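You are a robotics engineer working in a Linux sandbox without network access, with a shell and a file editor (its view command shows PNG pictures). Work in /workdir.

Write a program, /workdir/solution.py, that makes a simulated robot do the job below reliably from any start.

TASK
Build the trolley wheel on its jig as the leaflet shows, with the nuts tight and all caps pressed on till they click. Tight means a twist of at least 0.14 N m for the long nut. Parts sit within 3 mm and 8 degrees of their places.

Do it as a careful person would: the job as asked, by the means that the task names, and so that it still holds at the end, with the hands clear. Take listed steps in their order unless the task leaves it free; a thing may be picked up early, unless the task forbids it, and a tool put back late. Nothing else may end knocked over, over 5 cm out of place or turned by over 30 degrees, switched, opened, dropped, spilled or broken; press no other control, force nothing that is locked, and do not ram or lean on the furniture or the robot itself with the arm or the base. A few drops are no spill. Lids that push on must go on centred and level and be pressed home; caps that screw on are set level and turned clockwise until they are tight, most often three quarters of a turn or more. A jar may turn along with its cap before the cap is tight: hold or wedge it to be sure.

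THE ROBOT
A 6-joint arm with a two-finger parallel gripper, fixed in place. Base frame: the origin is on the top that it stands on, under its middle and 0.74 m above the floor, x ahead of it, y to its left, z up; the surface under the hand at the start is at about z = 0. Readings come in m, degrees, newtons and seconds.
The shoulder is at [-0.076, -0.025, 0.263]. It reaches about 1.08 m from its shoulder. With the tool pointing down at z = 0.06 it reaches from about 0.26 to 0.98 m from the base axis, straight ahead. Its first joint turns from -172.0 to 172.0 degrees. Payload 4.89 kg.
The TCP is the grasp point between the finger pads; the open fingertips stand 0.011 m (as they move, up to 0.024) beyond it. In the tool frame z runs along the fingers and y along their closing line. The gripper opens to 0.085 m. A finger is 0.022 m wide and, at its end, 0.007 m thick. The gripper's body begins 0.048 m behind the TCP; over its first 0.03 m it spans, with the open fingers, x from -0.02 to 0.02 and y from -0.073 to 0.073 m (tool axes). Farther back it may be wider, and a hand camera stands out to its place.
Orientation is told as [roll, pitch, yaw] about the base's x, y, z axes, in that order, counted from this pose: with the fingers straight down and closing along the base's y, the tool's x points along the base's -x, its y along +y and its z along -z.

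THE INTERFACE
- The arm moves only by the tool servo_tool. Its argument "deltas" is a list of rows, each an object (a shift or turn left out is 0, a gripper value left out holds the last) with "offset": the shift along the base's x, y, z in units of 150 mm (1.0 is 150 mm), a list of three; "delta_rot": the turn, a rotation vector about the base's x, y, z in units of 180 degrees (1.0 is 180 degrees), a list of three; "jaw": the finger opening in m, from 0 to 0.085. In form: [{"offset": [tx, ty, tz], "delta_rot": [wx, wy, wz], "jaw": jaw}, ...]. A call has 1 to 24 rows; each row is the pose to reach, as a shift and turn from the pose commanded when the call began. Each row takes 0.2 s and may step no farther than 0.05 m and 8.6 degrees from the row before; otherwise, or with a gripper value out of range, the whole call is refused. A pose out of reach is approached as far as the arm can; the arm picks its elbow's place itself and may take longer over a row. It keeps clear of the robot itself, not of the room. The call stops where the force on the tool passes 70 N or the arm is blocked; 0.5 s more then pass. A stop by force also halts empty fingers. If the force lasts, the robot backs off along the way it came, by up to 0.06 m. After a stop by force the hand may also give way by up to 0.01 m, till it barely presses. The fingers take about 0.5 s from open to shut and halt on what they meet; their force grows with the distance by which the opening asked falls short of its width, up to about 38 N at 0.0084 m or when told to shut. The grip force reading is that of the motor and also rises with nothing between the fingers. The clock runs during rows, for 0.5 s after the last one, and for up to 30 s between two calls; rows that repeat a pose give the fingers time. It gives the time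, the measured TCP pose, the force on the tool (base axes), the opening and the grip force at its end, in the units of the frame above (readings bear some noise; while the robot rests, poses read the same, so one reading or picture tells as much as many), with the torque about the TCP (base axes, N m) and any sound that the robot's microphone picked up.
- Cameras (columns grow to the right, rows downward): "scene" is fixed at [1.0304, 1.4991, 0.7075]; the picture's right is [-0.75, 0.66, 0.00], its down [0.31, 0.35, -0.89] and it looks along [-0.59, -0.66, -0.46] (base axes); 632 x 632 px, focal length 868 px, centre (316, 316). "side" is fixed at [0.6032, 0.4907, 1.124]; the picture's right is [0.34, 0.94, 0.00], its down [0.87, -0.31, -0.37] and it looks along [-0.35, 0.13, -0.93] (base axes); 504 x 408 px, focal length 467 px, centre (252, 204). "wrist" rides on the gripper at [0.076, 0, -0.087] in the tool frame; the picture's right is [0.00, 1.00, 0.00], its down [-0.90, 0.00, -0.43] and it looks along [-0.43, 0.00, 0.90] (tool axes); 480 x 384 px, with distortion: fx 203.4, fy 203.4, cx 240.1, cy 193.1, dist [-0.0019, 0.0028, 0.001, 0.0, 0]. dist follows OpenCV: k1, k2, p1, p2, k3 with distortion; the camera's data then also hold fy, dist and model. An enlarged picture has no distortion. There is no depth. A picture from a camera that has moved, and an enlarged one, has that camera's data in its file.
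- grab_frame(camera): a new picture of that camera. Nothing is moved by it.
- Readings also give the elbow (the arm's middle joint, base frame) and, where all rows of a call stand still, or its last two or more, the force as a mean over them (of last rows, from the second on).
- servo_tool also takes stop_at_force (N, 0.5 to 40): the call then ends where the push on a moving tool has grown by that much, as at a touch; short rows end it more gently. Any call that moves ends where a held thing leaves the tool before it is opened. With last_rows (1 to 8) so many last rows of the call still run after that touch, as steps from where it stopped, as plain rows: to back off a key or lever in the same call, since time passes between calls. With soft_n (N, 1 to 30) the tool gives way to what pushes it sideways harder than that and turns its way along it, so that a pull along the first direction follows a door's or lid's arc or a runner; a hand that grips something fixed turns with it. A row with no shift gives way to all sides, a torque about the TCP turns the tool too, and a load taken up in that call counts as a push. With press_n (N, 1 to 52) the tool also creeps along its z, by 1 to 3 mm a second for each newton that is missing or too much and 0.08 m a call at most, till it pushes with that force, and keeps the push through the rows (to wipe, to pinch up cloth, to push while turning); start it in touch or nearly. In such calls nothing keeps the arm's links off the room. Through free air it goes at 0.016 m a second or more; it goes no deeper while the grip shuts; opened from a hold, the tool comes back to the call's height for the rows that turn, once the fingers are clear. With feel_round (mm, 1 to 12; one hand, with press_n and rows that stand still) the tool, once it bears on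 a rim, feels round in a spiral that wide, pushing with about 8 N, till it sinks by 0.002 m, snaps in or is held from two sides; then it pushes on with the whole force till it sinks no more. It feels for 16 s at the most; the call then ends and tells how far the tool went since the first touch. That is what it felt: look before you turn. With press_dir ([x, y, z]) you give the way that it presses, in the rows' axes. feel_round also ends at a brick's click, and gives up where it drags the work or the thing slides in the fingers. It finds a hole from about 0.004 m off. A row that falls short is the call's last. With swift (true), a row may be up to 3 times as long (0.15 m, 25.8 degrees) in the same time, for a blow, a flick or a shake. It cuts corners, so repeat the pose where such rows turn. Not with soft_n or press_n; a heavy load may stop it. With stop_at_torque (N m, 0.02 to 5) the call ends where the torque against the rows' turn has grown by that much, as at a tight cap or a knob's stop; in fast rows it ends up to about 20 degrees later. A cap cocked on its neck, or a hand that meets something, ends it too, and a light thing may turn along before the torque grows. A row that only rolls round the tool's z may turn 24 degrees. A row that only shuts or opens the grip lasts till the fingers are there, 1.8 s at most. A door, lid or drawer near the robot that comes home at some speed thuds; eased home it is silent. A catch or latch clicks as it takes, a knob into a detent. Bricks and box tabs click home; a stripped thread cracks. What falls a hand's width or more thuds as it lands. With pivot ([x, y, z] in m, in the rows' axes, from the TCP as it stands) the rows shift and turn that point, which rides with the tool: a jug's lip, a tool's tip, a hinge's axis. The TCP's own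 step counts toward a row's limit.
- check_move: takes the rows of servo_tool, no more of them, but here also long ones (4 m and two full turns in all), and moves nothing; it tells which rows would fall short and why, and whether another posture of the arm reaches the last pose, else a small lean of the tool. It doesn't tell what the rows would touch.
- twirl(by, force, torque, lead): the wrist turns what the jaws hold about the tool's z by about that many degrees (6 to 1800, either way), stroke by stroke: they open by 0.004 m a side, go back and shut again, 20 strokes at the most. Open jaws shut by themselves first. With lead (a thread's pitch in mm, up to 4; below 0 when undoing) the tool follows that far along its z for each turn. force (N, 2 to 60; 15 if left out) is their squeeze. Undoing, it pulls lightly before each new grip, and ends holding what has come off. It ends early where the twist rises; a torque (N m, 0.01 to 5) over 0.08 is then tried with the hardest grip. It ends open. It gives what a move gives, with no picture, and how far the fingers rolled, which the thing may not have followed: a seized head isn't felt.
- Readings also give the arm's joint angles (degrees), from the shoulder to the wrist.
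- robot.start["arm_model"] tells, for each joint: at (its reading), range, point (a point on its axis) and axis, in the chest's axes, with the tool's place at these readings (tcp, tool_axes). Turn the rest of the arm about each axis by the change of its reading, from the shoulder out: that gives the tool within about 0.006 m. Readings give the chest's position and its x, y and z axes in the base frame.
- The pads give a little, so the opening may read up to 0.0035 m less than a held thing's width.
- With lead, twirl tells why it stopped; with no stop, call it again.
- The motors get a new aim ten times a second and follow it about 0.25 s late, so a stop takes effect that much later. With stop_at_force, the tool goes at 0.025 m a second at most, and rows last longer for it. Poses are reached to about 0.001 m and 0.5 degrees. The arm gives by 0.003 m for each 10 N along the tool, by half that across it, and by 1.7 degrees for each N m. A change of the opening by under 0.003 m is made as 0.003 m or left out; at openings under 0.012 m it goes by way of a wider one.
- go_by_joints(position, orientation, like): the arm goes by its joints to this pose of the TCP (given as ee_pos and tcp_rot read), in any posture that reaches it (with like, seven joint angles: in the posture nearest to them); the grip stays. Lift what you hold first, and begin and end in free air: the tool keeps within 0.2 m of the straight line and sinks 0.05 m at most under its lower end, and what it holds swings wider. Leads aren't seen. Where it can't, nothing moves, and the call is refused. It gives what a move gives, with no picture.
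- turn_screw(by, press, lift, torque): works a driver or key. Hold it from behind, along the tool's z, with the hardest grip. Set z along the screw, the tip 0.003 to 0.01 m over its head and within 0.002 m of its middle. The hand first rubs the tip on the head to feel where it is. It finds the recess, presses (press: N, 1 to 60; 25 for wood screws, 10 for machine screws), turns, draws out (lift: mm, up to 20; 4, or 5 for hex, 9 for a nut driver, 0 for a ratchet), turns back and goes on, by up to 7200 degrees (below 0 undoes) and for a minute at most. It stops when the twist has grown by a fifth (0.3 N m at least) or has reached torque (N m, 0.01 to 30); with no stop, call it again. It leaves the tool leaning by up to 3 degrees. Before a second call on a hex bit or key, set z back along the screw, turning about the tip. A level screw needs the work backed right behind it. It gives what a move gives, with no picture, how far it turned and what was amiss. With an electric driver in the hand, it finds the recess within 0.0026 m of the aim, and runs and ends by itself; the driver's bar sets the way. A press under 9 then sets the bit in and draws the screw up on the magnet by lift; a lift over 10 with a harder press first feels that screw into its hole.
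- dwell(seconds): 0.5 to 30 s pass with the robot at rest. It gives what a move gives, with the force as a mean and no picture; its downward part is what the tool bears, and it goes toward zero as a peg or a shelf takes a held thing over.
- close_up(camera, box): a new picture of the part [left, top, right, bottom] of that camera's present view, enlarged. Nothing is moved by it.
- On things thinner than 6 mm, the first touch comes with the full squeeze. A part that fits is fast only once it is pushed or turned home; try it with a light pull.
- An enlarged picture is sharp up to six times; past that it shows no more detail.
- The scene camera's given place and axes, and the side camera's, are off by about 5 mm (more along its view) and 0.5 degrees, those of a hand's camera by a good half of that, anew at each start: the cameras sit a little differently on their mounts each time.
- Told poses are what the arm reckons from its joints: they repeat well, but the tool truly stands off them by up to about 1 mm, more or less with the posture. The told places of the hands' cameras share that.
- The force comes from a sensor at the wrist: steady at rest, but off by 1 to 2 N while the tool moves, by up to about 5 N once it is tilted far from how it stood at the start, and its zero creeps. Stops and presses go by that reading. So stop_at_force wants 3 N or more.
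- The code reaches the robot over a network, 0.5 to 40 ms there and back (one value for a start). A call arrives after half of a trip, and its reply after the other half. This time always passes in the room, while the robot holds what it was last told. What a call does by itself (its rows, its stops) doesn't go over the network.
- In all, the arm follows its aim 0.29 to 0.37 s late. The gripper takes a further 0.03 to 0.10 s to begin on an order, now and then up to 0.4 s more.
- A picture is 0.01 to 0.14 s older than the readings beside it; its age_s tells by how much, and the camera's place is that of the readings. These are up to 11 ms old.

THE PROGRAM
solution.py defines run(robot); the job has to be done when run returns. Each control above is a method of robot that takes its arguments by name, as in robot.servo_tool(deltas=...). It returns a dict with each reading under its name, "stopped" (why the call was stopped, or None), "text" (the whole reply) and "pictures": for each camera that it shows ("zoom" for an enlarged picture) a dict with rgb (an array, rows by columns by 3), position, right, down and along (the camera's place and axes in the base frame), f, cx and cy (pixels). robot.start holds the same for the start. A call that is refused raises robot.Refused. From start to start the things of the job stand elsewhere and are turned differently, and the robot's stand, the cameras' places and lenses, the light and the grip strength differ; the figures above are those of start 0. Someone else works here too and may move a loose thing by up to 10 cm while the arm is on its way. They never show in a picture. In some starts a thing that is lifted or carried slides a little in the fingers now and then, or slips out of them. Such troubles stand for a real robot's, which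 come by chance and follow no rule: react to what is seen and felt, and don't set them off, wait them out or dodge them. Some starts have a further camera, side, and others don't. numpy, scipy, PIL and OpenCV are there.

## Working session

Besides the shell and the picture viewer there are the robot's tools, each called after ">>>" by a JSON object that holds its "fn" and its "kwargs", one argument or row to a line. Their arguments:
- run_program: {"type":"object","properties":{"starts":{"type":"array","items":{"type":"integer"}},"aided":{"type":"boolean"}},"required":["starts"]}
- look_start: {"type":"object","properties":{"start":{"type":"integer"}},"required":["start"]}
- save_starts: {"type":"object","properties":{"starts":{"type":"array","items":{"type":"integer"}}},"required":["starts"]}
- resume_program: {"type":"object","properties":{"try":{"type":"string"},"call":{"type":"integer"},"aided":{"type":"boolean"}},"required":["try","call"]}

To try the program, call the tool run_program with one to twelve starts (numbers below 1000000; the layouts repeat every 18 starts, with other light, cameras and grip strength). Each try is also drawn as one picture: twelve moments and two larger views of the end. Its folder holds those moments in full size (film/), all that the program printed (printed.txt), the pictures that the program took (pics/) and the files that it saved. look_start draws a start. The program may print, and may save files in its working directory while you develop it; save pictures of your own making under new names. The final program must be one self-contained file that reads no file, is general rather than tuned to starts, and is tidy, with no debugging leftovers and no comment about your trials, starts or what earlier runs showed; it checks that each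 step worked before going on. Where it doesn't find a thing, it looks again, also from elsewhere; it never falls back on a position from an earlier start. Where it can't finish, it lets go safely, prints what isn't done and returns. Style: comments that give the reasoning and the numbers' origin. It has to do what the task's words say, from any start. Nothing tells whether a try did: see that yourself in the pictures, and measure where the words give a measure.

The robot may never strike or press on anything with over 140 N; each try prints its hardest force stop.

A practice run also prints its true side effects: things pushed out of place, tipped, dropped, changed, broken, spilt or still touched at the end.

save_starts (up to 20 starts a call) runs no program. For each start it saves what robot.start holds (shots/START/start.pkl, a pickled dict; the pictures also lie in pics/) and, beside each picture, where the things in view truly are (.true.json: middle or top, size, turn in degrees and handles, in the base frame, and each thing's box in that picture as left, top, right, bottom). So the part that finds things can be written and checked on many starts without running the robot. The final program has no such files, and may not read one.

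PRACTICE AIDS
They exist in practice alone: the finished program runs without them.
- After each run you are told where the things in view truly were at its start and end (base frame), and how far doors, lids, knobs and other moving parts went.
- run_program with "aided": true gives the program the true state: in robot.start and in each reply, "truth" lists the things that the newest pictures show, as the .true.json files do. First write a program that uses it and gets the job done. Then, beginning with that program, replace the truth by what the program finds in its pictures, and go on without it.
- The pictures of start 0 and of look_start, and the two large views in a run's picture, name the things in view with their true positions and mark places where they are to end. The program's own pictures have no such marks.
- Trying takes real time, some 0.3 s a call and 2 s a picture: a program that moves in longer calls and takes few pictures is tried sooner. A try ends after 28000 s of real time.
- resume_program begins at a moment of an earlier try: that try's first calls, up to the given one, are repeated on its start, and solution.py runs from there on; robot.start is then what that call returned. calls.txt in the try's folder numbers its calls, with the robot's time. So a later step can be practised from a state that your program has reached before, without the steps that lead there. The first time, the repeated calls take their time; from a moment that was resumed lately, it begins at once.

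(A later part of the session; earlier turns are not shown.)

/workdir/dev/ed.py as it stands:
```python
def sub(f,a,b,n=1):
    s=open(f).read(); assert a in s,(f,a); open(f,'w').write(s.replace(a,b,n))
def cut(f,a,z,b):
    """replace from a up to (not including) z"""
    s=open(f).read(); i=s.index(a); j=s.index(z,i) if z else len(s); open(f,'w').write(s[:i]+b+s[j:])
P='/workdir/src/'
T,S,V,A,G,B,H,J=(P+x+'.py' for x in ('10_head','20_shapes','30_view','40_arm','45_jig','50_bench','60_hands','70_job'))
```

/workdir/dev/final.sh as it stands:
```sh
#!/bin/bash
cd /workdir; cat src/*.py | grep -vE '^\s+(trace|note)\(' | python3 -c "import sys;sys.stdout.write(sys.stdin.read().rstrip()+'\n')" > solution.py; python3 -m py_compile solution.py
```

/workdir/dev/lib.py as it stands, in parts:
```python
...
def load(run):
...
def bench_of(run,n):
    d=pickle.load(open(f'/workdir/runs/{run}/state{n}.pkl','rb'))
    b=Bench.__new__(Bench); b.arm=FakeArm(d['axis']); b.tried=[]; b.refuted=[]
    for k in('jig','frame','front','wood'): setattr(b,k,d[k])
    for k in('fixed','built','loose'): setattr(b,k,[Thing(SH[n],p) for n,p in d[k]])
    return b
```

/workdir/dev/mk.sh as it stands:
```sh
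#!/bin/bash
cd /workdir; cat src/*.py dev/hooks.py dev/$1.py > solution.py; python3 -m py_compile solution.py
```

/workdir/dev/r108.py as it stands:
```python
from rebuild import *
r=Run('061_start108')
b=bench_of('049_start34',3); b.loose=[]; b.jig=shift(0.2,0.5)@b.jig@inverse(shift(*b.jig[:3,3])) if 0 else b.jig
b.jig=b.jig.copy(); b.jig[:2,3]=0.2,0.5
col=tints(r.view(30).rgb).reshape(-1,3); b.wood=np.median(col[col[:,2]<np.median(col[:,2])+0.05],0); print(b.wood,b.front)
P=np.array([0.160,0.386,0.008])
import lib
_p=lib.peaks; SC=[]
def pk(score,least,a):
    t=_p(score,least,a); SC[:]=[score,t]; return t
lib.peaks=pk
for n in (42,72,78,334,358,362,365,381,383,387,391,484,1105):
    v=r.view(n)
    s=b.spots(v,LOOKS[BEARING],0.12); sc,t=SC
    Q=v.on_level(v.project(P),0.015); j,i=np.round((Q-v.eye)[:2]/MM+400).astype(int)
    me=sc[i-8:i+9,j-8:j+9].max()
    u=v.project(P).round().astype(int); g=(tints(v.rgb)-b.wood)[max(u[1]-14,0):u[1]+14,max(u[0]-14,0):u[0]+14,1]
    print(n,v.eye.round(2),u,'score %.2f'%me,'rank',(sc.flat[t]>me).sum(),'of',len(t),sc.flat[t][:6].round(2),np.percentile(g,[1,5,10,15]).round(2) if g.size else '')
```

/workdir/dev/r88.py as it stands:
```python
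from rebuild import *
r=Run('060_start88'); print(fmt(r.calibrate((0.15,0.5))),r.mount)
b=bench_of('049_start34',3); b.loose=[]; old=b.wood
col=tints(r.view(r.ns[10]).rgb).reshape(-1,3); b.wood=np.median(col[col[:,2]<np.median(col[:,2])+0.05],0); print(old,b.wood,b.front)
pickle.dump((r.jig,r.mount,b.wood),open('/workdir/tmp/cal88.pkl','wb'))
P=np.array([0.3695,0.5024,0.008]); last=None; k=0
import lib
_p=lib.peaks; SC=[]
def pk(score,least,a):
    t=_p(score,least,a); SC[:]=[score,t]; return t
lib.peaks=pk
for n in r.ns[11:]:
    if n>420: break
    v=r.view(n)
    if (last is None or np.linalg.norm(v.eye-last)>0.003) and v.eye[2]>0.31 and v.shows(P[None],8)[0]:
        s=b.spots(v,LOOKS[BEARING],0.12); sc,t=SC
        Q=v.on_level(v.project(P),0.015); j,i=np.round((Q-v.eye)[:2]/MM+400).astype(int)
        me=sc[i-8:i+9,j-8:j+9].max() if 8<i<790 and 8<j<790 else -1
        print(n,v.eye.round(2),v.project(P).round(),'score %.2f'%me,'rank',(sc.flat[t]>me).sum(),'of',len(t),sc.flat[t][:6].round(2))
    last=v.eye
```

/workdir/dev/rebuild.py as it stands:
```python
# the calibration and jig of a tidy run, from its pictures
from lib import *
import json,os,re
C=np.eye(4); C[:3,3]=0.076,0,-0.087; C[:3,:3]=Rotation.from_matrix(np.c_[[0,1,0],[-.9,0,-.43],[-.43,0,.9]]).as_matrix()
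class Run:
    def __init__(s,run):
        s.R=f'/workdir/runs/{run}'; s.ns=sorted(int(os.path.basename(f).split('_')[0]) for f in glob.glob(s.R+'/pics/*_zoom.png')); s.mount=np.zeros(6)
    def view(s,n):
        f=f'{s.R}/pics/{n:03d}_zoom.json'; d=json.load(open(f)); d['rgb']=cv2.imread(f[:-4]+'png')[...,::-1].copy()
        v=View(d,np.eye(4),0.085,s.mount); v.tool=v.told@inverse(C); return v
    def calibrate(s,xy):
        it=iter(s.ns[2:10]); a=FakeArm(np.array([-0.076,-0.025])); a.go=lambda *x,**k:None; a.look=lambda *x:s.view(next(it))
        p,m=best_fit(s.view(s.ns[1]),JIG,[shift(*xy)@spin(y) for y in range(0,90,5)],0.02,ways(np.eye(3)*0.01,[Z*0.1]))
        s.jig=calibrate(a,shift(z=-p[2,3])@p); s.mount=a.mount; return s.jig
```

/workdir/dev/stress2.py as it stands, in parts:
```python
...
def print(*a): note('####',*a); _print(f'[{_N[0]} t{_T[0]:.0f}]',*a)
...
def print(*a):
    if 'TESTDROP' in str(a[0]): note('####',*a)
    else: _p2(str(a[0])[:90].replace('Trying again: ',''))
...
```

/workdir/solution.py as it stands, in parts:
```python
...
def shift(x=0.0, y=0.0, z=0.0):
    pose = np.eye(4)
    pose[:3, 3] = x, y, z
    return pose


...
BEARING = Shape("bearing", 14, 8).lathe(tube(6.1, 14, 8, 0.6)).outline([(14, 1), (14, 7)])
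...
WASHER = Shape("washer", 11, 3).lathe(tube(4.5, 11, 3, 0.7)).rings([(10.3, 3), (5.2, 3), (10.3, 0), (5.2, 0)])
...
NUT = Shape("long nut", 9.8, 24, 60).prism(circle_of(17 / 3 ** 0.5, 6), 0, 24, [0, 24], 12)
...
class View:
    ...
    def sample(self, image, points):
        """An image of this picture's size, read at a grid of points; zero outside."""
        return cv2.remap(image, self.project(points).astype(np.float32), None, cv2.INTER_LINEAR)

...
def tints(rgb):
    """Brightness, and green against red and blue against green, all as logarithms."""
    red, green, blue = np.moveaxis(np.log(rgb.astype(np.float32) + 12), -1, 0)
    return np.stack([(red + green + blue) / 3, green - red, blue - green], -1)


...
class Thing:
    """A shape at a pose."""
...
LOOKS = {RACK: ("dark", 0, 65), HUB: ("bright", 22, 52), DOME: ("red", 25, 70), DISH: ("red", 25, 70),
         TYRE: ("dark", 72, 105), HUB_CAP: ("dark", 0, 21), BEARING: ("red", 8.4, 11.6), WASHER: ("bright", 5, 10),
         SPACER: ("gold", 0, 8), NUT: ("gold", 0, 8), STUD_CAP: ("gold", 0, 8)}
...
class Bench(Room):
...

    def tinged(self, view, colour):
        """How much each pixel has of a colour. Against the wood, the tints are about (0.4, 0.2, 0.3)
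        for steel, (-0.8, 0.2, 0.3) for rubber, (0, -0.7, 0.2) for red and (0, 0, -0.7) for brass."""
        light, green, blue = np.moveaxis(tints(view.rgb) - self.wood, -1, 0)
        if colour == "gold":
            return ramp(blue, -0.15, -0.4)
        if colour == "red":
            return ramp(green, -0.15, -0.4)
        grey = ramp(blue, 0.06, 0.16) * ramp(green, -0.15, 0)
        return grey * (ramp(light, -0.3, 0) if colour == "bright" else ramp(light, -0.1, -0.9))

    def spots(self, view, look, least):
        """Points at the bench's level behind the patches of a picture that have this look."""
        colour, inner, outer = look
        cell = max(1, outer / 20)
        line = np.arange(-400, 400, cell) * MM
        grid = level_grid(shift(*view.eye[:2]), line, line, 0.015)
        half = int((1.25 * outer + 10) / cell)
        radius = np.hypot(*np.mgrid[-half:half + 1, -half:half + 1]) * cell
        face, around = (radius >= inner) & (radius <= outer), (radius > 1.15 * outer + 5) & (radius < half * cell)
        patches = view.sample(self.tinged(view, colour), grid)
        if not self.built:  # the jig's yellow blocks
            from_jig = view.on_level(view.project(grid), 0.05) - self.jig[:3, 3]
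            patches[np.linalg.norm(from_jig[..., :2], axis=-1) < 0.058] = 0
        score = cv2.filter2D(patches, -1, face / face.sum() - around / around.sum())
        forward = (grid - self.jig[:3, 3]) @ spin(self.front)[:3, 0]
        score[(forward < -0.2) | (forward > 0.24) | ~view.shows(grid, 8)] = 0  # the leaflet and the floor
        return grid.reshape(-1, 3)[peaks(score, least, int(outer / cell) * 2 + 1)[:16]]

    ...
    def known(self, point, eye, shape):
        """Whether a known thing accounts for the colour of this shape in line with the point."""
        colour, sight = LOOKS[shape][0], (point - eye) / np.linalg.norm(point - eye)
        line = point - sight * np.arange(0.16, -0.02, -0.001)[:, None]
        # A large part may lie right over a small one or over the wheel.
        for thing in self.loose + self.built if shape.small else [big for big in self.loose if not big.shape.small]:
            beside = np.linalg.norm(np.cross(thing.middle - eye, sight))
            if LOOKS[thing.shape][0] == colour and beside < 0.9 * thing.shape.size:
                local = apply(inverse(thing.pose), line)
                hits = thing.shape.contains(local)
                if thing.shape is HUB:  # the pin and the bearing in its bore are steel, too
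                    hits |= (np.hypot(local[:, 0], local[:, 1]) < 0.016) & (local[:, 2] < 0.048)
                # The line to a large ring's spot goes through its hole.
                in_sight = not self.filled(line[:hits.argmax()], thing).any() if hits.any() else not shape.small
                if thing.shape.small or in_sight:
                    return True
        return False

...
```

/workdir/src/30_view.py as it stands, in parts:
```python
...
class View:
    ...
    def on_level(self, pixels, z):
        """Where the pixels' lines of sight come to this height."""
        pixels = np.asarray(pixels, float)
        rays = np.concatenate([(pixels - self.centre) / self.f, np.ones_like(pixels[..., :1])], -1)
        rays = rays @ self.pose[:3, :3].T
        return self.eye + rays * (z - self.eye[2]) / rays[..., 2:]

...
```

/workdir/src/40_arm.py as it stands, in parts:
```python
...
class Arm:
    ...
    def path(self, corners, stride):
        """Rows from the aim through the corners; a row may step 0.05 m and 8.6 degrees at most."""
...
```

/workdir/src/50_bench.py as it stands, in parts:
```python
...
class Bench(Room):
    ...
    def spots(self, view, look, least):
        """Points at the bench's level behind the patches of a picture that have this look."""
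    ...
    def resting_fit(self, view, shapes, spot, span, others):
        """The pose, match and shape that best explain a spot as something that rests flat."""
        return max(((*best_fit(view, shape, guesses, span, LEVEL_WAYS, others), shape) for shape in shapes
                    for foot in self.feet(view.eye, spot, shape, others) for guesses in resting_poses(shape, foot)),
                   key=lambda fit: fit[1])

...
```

```bash
cd /workdir/dev; python3 - <<'E'
from ed import *
sub(B,'''    def tinged(self, view, colour):''','''    def tinged(self, view, colour, gain=1):''')
sub(B,'''np.moveaxis(tints(view.rgb) - self.wood, -1, 0)''','''np.moveaxis(gain * (tints(view.rgb) - self.wood), -1, 0)''')
sub(B,'''        patches = view.sample(self.tinged(view, colour), grid)
''','''        # A bearing's seal is under three pixels wide from here, and blur may leave it half of its colour.
        patches = view.sample(self.tinged(view, colour, 2 if look == LOOKS[BEARING] else 1), grid)
''')
E
cat lib.py | head -8; cd ..; dev/mk.sh full; cd dev; python3 r108.py; cd ..; dev/final.sh; python3 dev/lint.py; diff solution.py final_061.py; awk 'length>120' solution.py; python3 dev/r88.py 2>&1 | tail -12
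```

```text
import glob,pickle,sys
_src=''.join(open(f).read() for f in sorted(glob.glob('/workdir/src/*.py')))
exec(compile(_src,'src','exec'))
from mont import mont
def overlay(view,shape,pose,others=(),scale=1,im=None,col=(0,255,0)):
    if im is None: im=cv2.resize(view.rgb,None,fx=scale,fy=scale,interpolation=cv2.INTER_CUBIC)
    if pose is None: return im
    _,px,_=view.visible_edges(shape,pose,others)
[ 5.135 -0.15  -0.242] -359.9504838102605
42 [0.32 0.5  0.33] [325 255] score 0.27 rank 5 of 9 [0.77 0.42 0.41 0.35 0.29 0.27] [-0.22 -0.11 -0.06 -0.02]
72 [0.32 0.35 0.33] [213 256] score 0.58 rank 1 of 5 [0.67 0.58 0.55 0.51 0.38] [-0.34 -0.22 -0.13 -0.06]
78 [0.08 0.4  0.33] [228 196] score 0.77 rank 0 of 8 [0.77 0.53 0.41 0.33 0.2  0.15] [-0.34 -0.31 -0.24 -0.14]
334 [0.32 0.5  0.33] [326 255] score 0.27 rank 4 of 5 [0.48 0.45 0.45 0.41 0.27] [-0.21 -0.11 -0.06 -0.02]
358 [0.32 0.35 0.33] [213 255] score 0.55 rank 0 of 3 [0.55 0.54 0.12] [-0.3  -0.2  -0.11 -0.06]
362 [0.08 0.4  0.33] [228 197] score 0.72 rank 0 of 3 [0.72 0.55 0.3 ] [-0.34 -0.28 -0.21 -0.13]
365 [0.08 0.6  0.33] [ 62 197] score 0.57 rank 2 of 25 [0.65 0.65 0.57 0.53 0.53 0.52] [-0.31 -0.22 -0.15 -0.1 ]
381 [0.04 0.7  0.33] [ -7 229] score 0.00 rank 25 of 25 [0.65 0.64 0.58 0.4  0.36 0.36] [-0.39 -0.21 -0.02 -0.02]
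383 [0.04 0.5  0.33] [150 228] score 0.49 rank 2 of 9 [0.67 0.65 0.49 0.41 0.36 0.28] [-0.25 -0.18 -0.11 -0.06]
387 [0.36 0.45 0.33] [286 280] score 0.33 rank 2 of 7 [0.5  0.42 0.33 0.23 0.17 0.15] [-0.21 -0.11 -0.06 -0.03]
391 [0.36 0.65 0.33] [429 281] score 0.29 rank 18 of 24 [0.64 0.63 0.55 0.51 0.45 0.45] [-0.25 -0.1  -0.03 -0.02]
484 [0.04 0.5  0.33] [150 227] score 0.49 rank 2 of 9 [0.67 0.65 0.49 0.41 0.37 0.31] [-0.26 -0.18 -0.1  -0.05]
1105 [0.04 0.5  0.33] [151 227] score 0.51 rank 2 of 9 [0.67 0.65 0.51 0.41 0.36 0.28] [-0.27 -0.2  -0.11 -0.06]
undefined {'refusal', 'trouble'}
1071c1071
<     def tinged(self, view, colour, gain=1):
---
>     def tinged(self, view, colour):
1074c1074
<         light, green, blue = np.moveaxis(gain * (tints(view.rgb) - self.wood), -1, 0)
---
>         light, green, blue = np.moveaxis(tints(view.rgb) - self.wood, -1, 0)
1091,1092c1091
<         # A bearing's seal is under three pixels wide from here, and blur may leave it half of its colour.
<         patches = view.sample(self.tinged(view, colour, 2 if look == LOOKS[BEARING] else 1), grid)
---
>         patches = view.sample(self.tinged(view, colour), grid)
[150.0, 500.2, 0.0] yaw 45.2 tilt 0.0 [ 0.001 -0.002  0.003 -0.     0.003 -0.003]
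[ 5.153 -0.178 -0.235] [ 5.168 -0.179 -0.323] -359.9504838102605
81 [0.03 0.4  0.32] [302. 358.] score 0.05 rank 5 of 5 [0.51 0.47 0.36 0.18 0.17]
84 [0.03 0.6  0.32] [178. 357.] score 0.00 rank 24 of 24 [0.66 0.64 0.61 0.58 0.56 0.51]
88 [0.03 0.8  0.32] [ 54. 358.] score 0.03 rank 28 of 28 [0.65 0.65 0.54 0.45 0.44 0.36]
99 [0.03 0.7  0.32] [116. 356.] score 0.00 rank 33 of 33 [0.6  0.53 0.5  0.5  0.48 0.47]
101 [0.03 0.5  0.32] [240. 357.] score 0.00 rank 8 of 8 [0.5  0.46 0.45 0.43 0.32 0.31]
372 [0.03 0.4  0.32] [303. 357.] score 0.04 rank 8 of 8 [0.51 0.47 0.37 0.24 0.22 0.19]
374 [0.03 0.6  0.32] [179. 357.] score 0.00 rank 24 of 24 [0.66 0.65 0.62 0.59 0.56 0.5 ]
378 [0.03 0.8  0.32] [ 55. 357.] score 0.04 rank 25 of 25 [0.65 0.64 0.55 0.42 0.38 0.36]
386 [0.03 0.7  0.32] [116. 355.] score 0.00 rank 30 of 30 [0.6  0.53 0.5  0.5  0.48 0.48]
390 [0.03 0.5  0.32] [239. 357.] score 0.01 rank 9 of 9 [0.49 0.47 0.45 0.44 0.32 0.31]
```

```bash
cd /workdir/dev; cat > rc.py <<'E'
from rebuild import *
runs=sorted(os.path.basename(f) for f in glob.glob('/workdir/runs/061_start*'))[int(sys.argv[1])::2]
for run in runs:
    r=Run(run); b=bench_of('049_start34',3); b.loose=[]; b.built=[]
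    vs=[r.view(n) for n in r.ns[10:48]]
    def mid(v,z): h,w=v.rgb.shape[:2]; return v.on_level(np.array([w/2,h/2]),z)
    F=[json.load(open(f'{r.R}/pics/{n:03d}_zoom.json'))['f'] for n in r.ns[10:48]]
    M=[]
    for v,f in zip(vs,F):
        if f>1100 and v.eye[2]>0.3:
            M.append(int(100*b.resting_fit(v,[BEARING],mid(v,0.015),0.008+0.25*BEARING.size,[])[1]))
    print(run,sorted(M)[::-1][:8],len(M),flush=True)
if sys.argv[1]=='0':
    r=Run('061_start108'); b=bench_of('049_start34',3); b.loose=[]; b.jig=b.jig.copy(); b.jig[:2,3]=0.2,0.5
    col=tints(r.view(30).rgb).reshape(-1,3); b.wood=np.median(col[col[:,2]<np.median(col[:,2])+0.05],0)
    for n in (42,72,78,334,358,362): print(n,b.spots(r.view(n),LOOKS[BEARING],0.35)[:,:2].round(2).tolist())
E
(OMP_NUM_THREADS=1 timeout 150 python3 rc.py 0 > ../tmp/rb0.txt 2>&1 & OMP_NUM_THREADS=1 timeout 150 python3 rc.py 1 > ../tmp/rb1.txt 2>&1; wait); cat ../tmp/rb0.txt ../tmp/rb1.txt
```

```text
061_start100 [89, 81, 64, 25, 23, 21, 20, 19] 17
061_start103 [94, 77, 26, 21, 20, 19, 19, 18] 11
061_start105 [23, 21, 20, 19, 19, 18, 18, 15] 10
061_start107 [84, 23, 22, 21, 20, 20, 19, 18] 10
061_start109 [31, 24, 20, 19, 19, 18, 18, 17] 14
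061_start98 [92, 75, 66, 60, 27, 26, 24, 24] 22
42 [[0.4, 0.56], [0.37, 0.48], [0.12, 0.82]]
72 [[0.4, 0.56], [0.17, 0.38], [0.37, 0.48], [0.32, 0.59], [0.25, 0.58]]
78 [[0.16, 0.39], [0.09, 0.5], [0.31, 0.59]]
334 [[0.06, 0.79], [0.12, 0.82], [0.17, 0.5], [0.37, 0.48]]
358 [[0.17, 0.39], [0.37, 0.48]]
362 [[0.16, 0.39], [0.04, 0.54]]
061_start101 [77, 77, 70, 30, 23, 23, 21, 20] 20
061_start104 [90, 71, 28, 23, 21, 21, 20, 20] 16
061_start106 [98, 29, 26, 22, 22, 21, 21, 21] 17
061_start108 [85, 39, 25, 25, 24, 20, 19, 19] 16
061_start124 [53, 26, 26, 21, 21, 21, 20, 19] 13
061_start99 [80, 66, 58, 54, 24, 24, 23, 22] 19
```

```bash
cd /workdir; python3 - <<'E'
import cv2,numpy as np
S=[98,99,100,101,103,104,105,106,107,108,109,124]
import glob,os
t=[]
for s in S:
    fs=sorted(glob.glob(f'runs/061_start{s}/pics/*_zoom.png'),key=lambda f:int(os.path.basename(f).split('_')[0]))
    im=cv2.resize(cv2.imread(fs[-1]),(360,288)); cv2.putText(im,str(s),(5,22),0,0.8,(255,255,255),2); t.append(im)
cv2.imwrite('tmp/a.png',np.vstack([np.hstack(t[i:i+4]) for i in (0,4,8)]))
E
```

```text
(no output)
```

View /workdir/tmp/a.png

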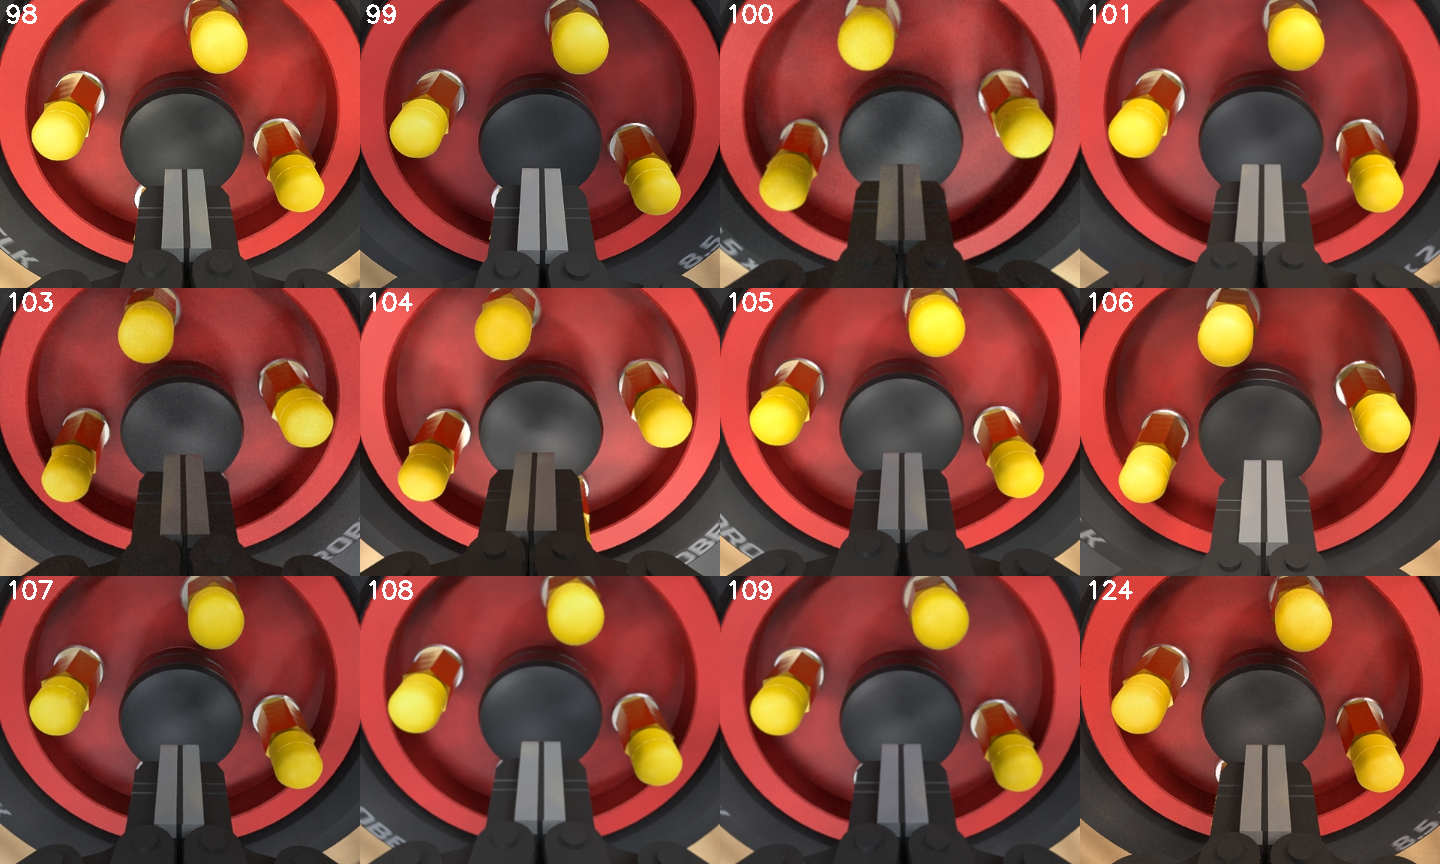

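```bash
cd /workdir/dev; python3 - <<'E'
from ed import *
sub(B,'''        colour, sight = LOOKS[shape][0], (point - eye) / np.linalg.norm(point - eye)
''','''        colours = ("red", "gold") if shape is BEARING else LOOKS[shape][:1]  # brass is as red as a blurred seal
        sight = (point - eye) / np.linalg.norm(point - eye)
''')
sub(B,'''if LOOKS[thing.shape][0] == colour and beside''','''if LOOKS[thing.shape][0] in colours and beside''')
E
python3 - <<'E'
from lib import *
b=bench_of('049_start34',3); b.loose=[Thing(NUT,shift(0.37,0.48))]; eye=np.array([.32,.5,.33])
print(b.known(np.array([.37,.48,.015]),eye,BEARING),b.known(np.array([.37,.48,.015]),eye,NUT),b.known(np.array([.37,.48,.015]),eye,WASHER),b.known(np.array([.37,.455,.015]),eye,BEARING))
E
cd ..; dev/final.sh; python3 dev/lint.py; awk 'length>120' solution.py; diff solution.py final_061.py | grep -c '^<'; cp solution.py final_062.py
```

```text
True True False False
undefined {'trouble', 'refusal'}
7
```

>>> {"fn": "run_program", "kwargs": {
  "starts": [110,111,112,113,114,115,120,126]
}}

```text
start 110: the program ran to its end; ended at 3022 s after 1589 calls; force stops 0; side effects: none; picture: runs/062_start110/film.png
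truly, at the start (base frame, m): 
truly, at the end (base frame, m): studded hub middle [0.5, -0.1, 0.077], turned -180.0 degrees; sealed bearing middle [0.5, -0.1, 0.056], turned 92.0 degrees; sealed bearing middle [0.5, -0.1, 0.082], turned 30.0 degrees; spacer tube middle [0.5, -0.1, 0.069], turned 143.0 degrees; rim half middle [0.5, -0.1, 0.058], turned 1.0 degrees; rim half middle [0.5, -0.1, 0.076], turned 0.0 degrees; solid tyre middle [0.5, -0.1, 0.067], turned 7.0 degrees; flat washer middle [0.469, -0.069, 0.071], turned -40.0 degrees; flat washer middle [0.469, -0.131, 0.071], turned -140.0 degrees; flat washer middle [0.531, -0.069, 0.071], turned 49.0 degrees; flat washer middle [0.531, -0.131, 0.071], turned -163.0 degrees; long nut middle [0.469, -0.069, 0.085], turned -99.0 degrees; stud cap middle [0.469, -0.131, 0.107], turned -122.0 degrees; long nut middle [0.469, -0.131, 0.085], turned -98.0 degrees; stud cap middle [0.531, -0.131, 0.107], turned 124.0 degrees; long nut middle [0.531, -0.069, 0.085], turned -94.0 degrees
Trying again: the spacer has moved.

start 111: the simulator could not run this start; take another

start 112: the program ran to its end; ended at 2678 s after 1403 calls; force stops 0; side effects: none; picture: runs/062_start112/film.png
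truly, at the start (base frame, m): 
truly, at the end (base frame, m): studded hub middle [0.2, 0.5, 0.077], turned 89.0 degrees; sealed bearing middle [0.2, 0.5, 0.082], turned 27.0 degrees; sealed bearing middle [0.2, 0.5, 0.056], turned 7.0 degrees; spacer tube middle [0.2, 0.5, 0.069], turned -42.0 degrees; rim half middle [0.2, 0.5, 0.058], turned 89.0 degrees; rim half middle [0.2, 0.5, 0.076], turned -90.0 degrees; solid tyre middle [0.199, 0.5, 0.067], turned 120.0 degrees; flat washer middle [0.169, 0.531, 0.071], turned 39.0 degrees; flat washer middle [0.168, 0.47, 0.071], turned -77.0 degrees; flat washer middle [0.232, 0.531, 0.071], turned 49.0 degrees; flat washer middle [0.231, 0.469, 0.071], turned -163.0 degrees; long nut middle [0.231, 0.531, 0.085], turned -7.0 degrees; stud cap middle [0.169, 0.469, 0.107], turned -48.0 degrees; long nut middle [0.231, 0.469, 0.085], turned -11.0 degrees; stud cap middle [0.231, 0.531, 0.107], turned 159.0 degrees; long nut middle [0.169, 0.469, 0.085], turned -3.0 degrees

start 113: the program ran to its end; ended at 2725 s after 1436 calls; force stops 0; side effects: none; picture: runs/062_start113/film.png
truly, at the start (base frame, m): 
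truly, at the end (base frame, m): studded hub middle [0.2, 0.5, 0.077], turned -1.0 degrees; sealed bearing middle [0.2, 0.5, 0.056], turned 108.0 degrees; sealed bearing middle [0.2, 0.5, 0.082], turned -59.0 degrees; spacer tube middle [0.2, 0.5, 0.069], turned 111.0 degrees; rim half middle [0.2, 0.5, 0.058], turned 89.0 degrees; rim half middle [0.2, 0.5, 0.076], turned -92.0 degrees; solid tyre middle [0.2, 0.5, 0.067], turned 139.0 degrees; flat washer middle [0.17, 0.532, 0.071], turned 89.0 degrees; flat washer middle [0.168, 0.47, 0.071], turned -24.0 degrees; flat washer middle [0.232, 0.531, 0.071], turned 48.0 degrees; flat washer middle [0.231, 0.469, 0.071], turned 154.0 degrees; long nut middle [0.232, 0.531, 0.085], turned -9.0 degrees; stud cap middle [0.232, 0.531, 0.107], turned -1.0 degrees; long nut middle [0.169, 0.532, 0.085], turned -16.0 degrees; stud cap middle [0.169, 0.532, 0.107], turned -132.0 degrees; long nut middle [0.23, 0.468, 0.085], turned -10.0 degrees
Trying again: the stud cap slipped out of the fingers.

start 114: the program ran to its end; ended at 2800 s after 1656 calls; force stops 0; side effects: none; picture: runs/062_start114/film.png
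truly, at the start (base frame, m): 
truly, at the end (base frame, m): studded hub middle [0.2, 0.5, 0.077], turned 180.0 degrees; sealed bearing middle [0.2, 0.5, 0.056], turned 109.0 degrees; sealed bearing middle [0.2, 0.5, 0.082], turned -36.0 degrees; spacer tube middle [0.2, 0.5, 0.069], turned 0.0 degrees; rim half middle [0.2, 0.499, 0.058], turned 90.0 degrees; rim half middle [0.2, 0.5, 0.076], turned 90.0 degrees; solid tyre middle [0.201, 0.5, 0.067], turned 114.0 degrees; flat washer middle [0.169, 0.468, 0.071], turned 70.0 degrees; flat washer middle [0.231, 0.531, 0.071], turned -131.0 degrees; flat washer middle [0.169, 0.531, 0.071], turned 171.0 degrees; flat washer middle [0.231, 0.468, 0.071], turned 28.0 degrees; long nut middle [0.169, 0.531, 0.085], turned -6.0 degrees; stud cap middle [0.169, 0.531, 0.107], turned -87.0 degrees; long nut middle [0.231, 0.469, 0.085], turned 106.0 degrees; stud cap middle [0.169, 0.469, 0.107], turned 114.0 degrees; long nut middle [0.169, 0.469, 0.085], turned -10.0 degrees
Trying again: the long nut slipped out of the fingers.
Trying again: the stud cap isn't where it was.
Trying again: the hub cap slipped out of the fingers.

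start 115: the program ran to its end; ended at 2648 s after 1455 calls; force stops 1, the hardest at 77 N; side effects: none; picture: runs/062_start115/film.png
truly, at the start (base frame, m): studded hub middle [0.097, 0.606, 0.031], turned 168.0 degrees; sealed bearing middle [0.082, 0.458, 0.004], turned 37.0 degrees; sealed bearing middle [0.347, 0.583, 0.004], turned -163.0 degrees; spacer tube middle [0.395, 0.354, 0.009], turned 157.0 degrees; rim half middle [0.128, 0.915, 0.009], turned 101.0 degrees; rim half middle [0.336, 0.933, 0.009], turned 116.0 degrees; solid tyre middle [0.119, 0.233, 0.025], turned 91.0 degrees; flat washer middle [0.367, 0.653, 0.019], turned 90.0 degrees; flat washer middle [0.319, 0.653, 0.019], turned 90.0 degrees; flat washer middle [0.271, 0.653, 0.019], turned 90.0 degrees; flat washer middle [0.223, 0.653, 0.019], turned 90.0 degrees; long nut middle [0.339, 0.786, 0.009], turned -83.0 degrees; stud cap middle [0.147, 0.717, 0.009], turned -82.0 degrees; long nut middle [0.317, 0.349, 0.009], turned -19.0 degrees; stud cap middle [0.276, 0.577, 0.009], turned -153.0 degrees; long nut middle [0.345, 0.453, 0.009], turned -91.0 degrees
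truly, at the end (base frame, m): studded hub middle [0.2, 0.5, 0.077], turned 179.0 degrees; sealed bearing middle [0.2, 0.5, 0.056], turned 27.0 degrees; sealed bearing middle [0.2, 0.5, 0.082], turned -124.0 degrees; spacer tube middle [0.2, 0.5, 0.069], turned -172.0 degrees; rim half middle [0.199, 0.5, 0.058], turned 89.0 degrees; rim half middle [0.2, 0.5, 0.076], turned 89.0 degrees; solid tyre middle [0.199, 0.5, 0.067], turned 99.0 degrees; flat washer middle [0.169, 0.532, 0.071], turned 87.0 degrees; flat washer middle [0.168, 0.469, 0.071], turned 25.0 degrees; flat washer middle [0.232, 0.53, 0.071], turned 49.0 degrees; flat washer middle [0.23, 0.468, 0.071], turned 103.0 degrees; long nut middle [0.169, 0.532, 0.085], turned -13.0 degrees; stud cap middle [0.168, 0.47, 0.107], turned -113.0 degrees; long nut middle [0.168, 0.47, 0.085], turned -10.0 degrees; stud cap middle [0.23, 0.468, 0.107], turned 173.0 degrees; long nut middle [0.231, 0.53, 0.085], turned -57.0 degrees
Trying again: the long nut isn't on the wheel.

start 120: the program ran to its end; ended at 2875 s after 1531 calls; force stops 0; side effects: none; picture: runs/062_start120/film.png
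truly, at the start (base frame, m): 
truly, at the end (base frame, m): studded hub middle [0.1, 0.501, 0.077], turned 89.0 degrees; sealed bearing middle [0.1, 0.5, 0.056], turned 8.0 degrees; sealed bearing middle [0.1, 0.5, 0.082], turned 95.0 degrees; spacer tube middle [0.1, 0.5, 0.069], turned 136.0 degrees; rim half middle [0.1, 0.5, 0.058], turned 89.0 degrees; rim half middle [0.1, 0.5, 0.076], turned 89.0 degrees; solid tyre middle [0.1, 0.5, 0.067], turned 104.0 degrees; flat washer middle [0.069, 0.532, 0.071], turned 161.0 degrees; flat washer middle [0.069, 0.47, 0.071], turned 72.0 degrees; flat washer middle [0.131, 0.532, 0.071], turned 90.0 degrees; flat washer middle [0.131, 0.469, 0.071], turned 4.0 degrees; long nut middle [0.069, 0.532, 0.085], turned -8.0 degrees; stud cap middle [0.069, 0.47, 0.107], turned -85.0 degrees; long nut middle [0.131, 0.469, 0.085], turned -6.0 degrees; stud cap middle [0.131, 0.469, 0.107], turned 3.0 degrees; long nut middle [0.132, 0.531, 0.085], turned -9.0 degrees
Trying again: the long nut slipped out of the fingers.
Trying again: the stud cap can't be made out in the fingers.

start 126: the program ran to its end; ended at 2571 s after 1346 calls; force stops 0; side effects: none; picture: runs/062_start126/film.png
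truly, at the start (base frame, m): 
truly, at the end (base frame, m): studded hub middle [0.2, 0.5, 0.077], turned -93.0 degrees; sealed bearing middle [0.2, 0.5, 0.082], turned -94.0 degrees; sealed bearing middle [0.2, 0.5, 0.056], turned 53.0 degrees; spacer tube middle [0.2, 0.5, 0.069], turned 15.0 degrees; rim half middle [0.2, 0.499, 0.058], turned 87.0 degrees; rim half middle [0.2, 0.499, 0.076], turned 87.0 degrees; solid tyre middle [0.2, 0.499, 0.067], turned 139.0 degrees; flat washer middle [0.171, 0.533, 0.071], turned -2.0 degrees; flat washer middle [0.168, 0.471, 0.071], turned 87.0 degrees; flat washer middle [0.233, 0.529, 0.071], turned 47.0 degrees; flat washer middle [0.23, 0.467, 0.071], turned 140.0 degrees; long nut middle [0.233, 0.529, 0.085], turned -10.0 degrees; stud cap middle [0.23, 0.467, 0.107], turned 62.0 degrees; long nut middle [0.171, 0.533, 0.085], turned -14.0 degrees; stud cap middle [0.167, 0.47, 0.107], turned -121.0 degrees; long nut middle [0.167, 0.47, 0.085], turned -10.0 degrees
```

```bash
cd /workdir; cmp solution.py runs/062_start126/solution.py && echo same; grep -nE "open\(|trace\(|note\(|pickle|truth|imwrite" solution.py; ls runs/062_start111 2>&1 | head -3; python3 - <<'E'
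import cv2,numpy as np
S=['061_start108','061_start109','061_start124']+[f'062_start{s}' for s in (110,112,113,114,115,120,126)]
t=[]
for s in S:
    im=cv2.imread(f'runs/{s}/film.png')[620:900,810:1110].copy(); cv2.putText(im,s[9:],(5,22),0,0.8,(255,255,255),2); t.append(im)
cv2.imwrite('tmp/a.png',np.vstack([np.hstack(t[i:i+5]) for i in (0,5)]))
E
```

```text
same
ls: cannot access 'runs/062_start111': No such file or directory
```

View /workdir/tmp/a.png

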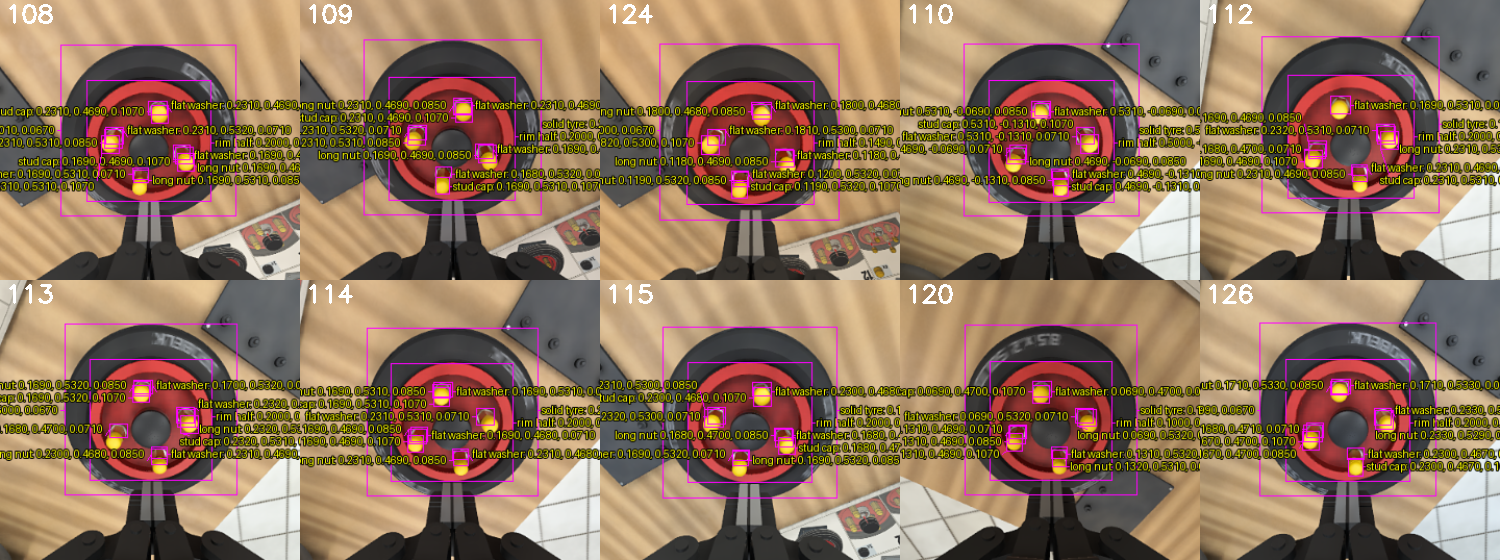

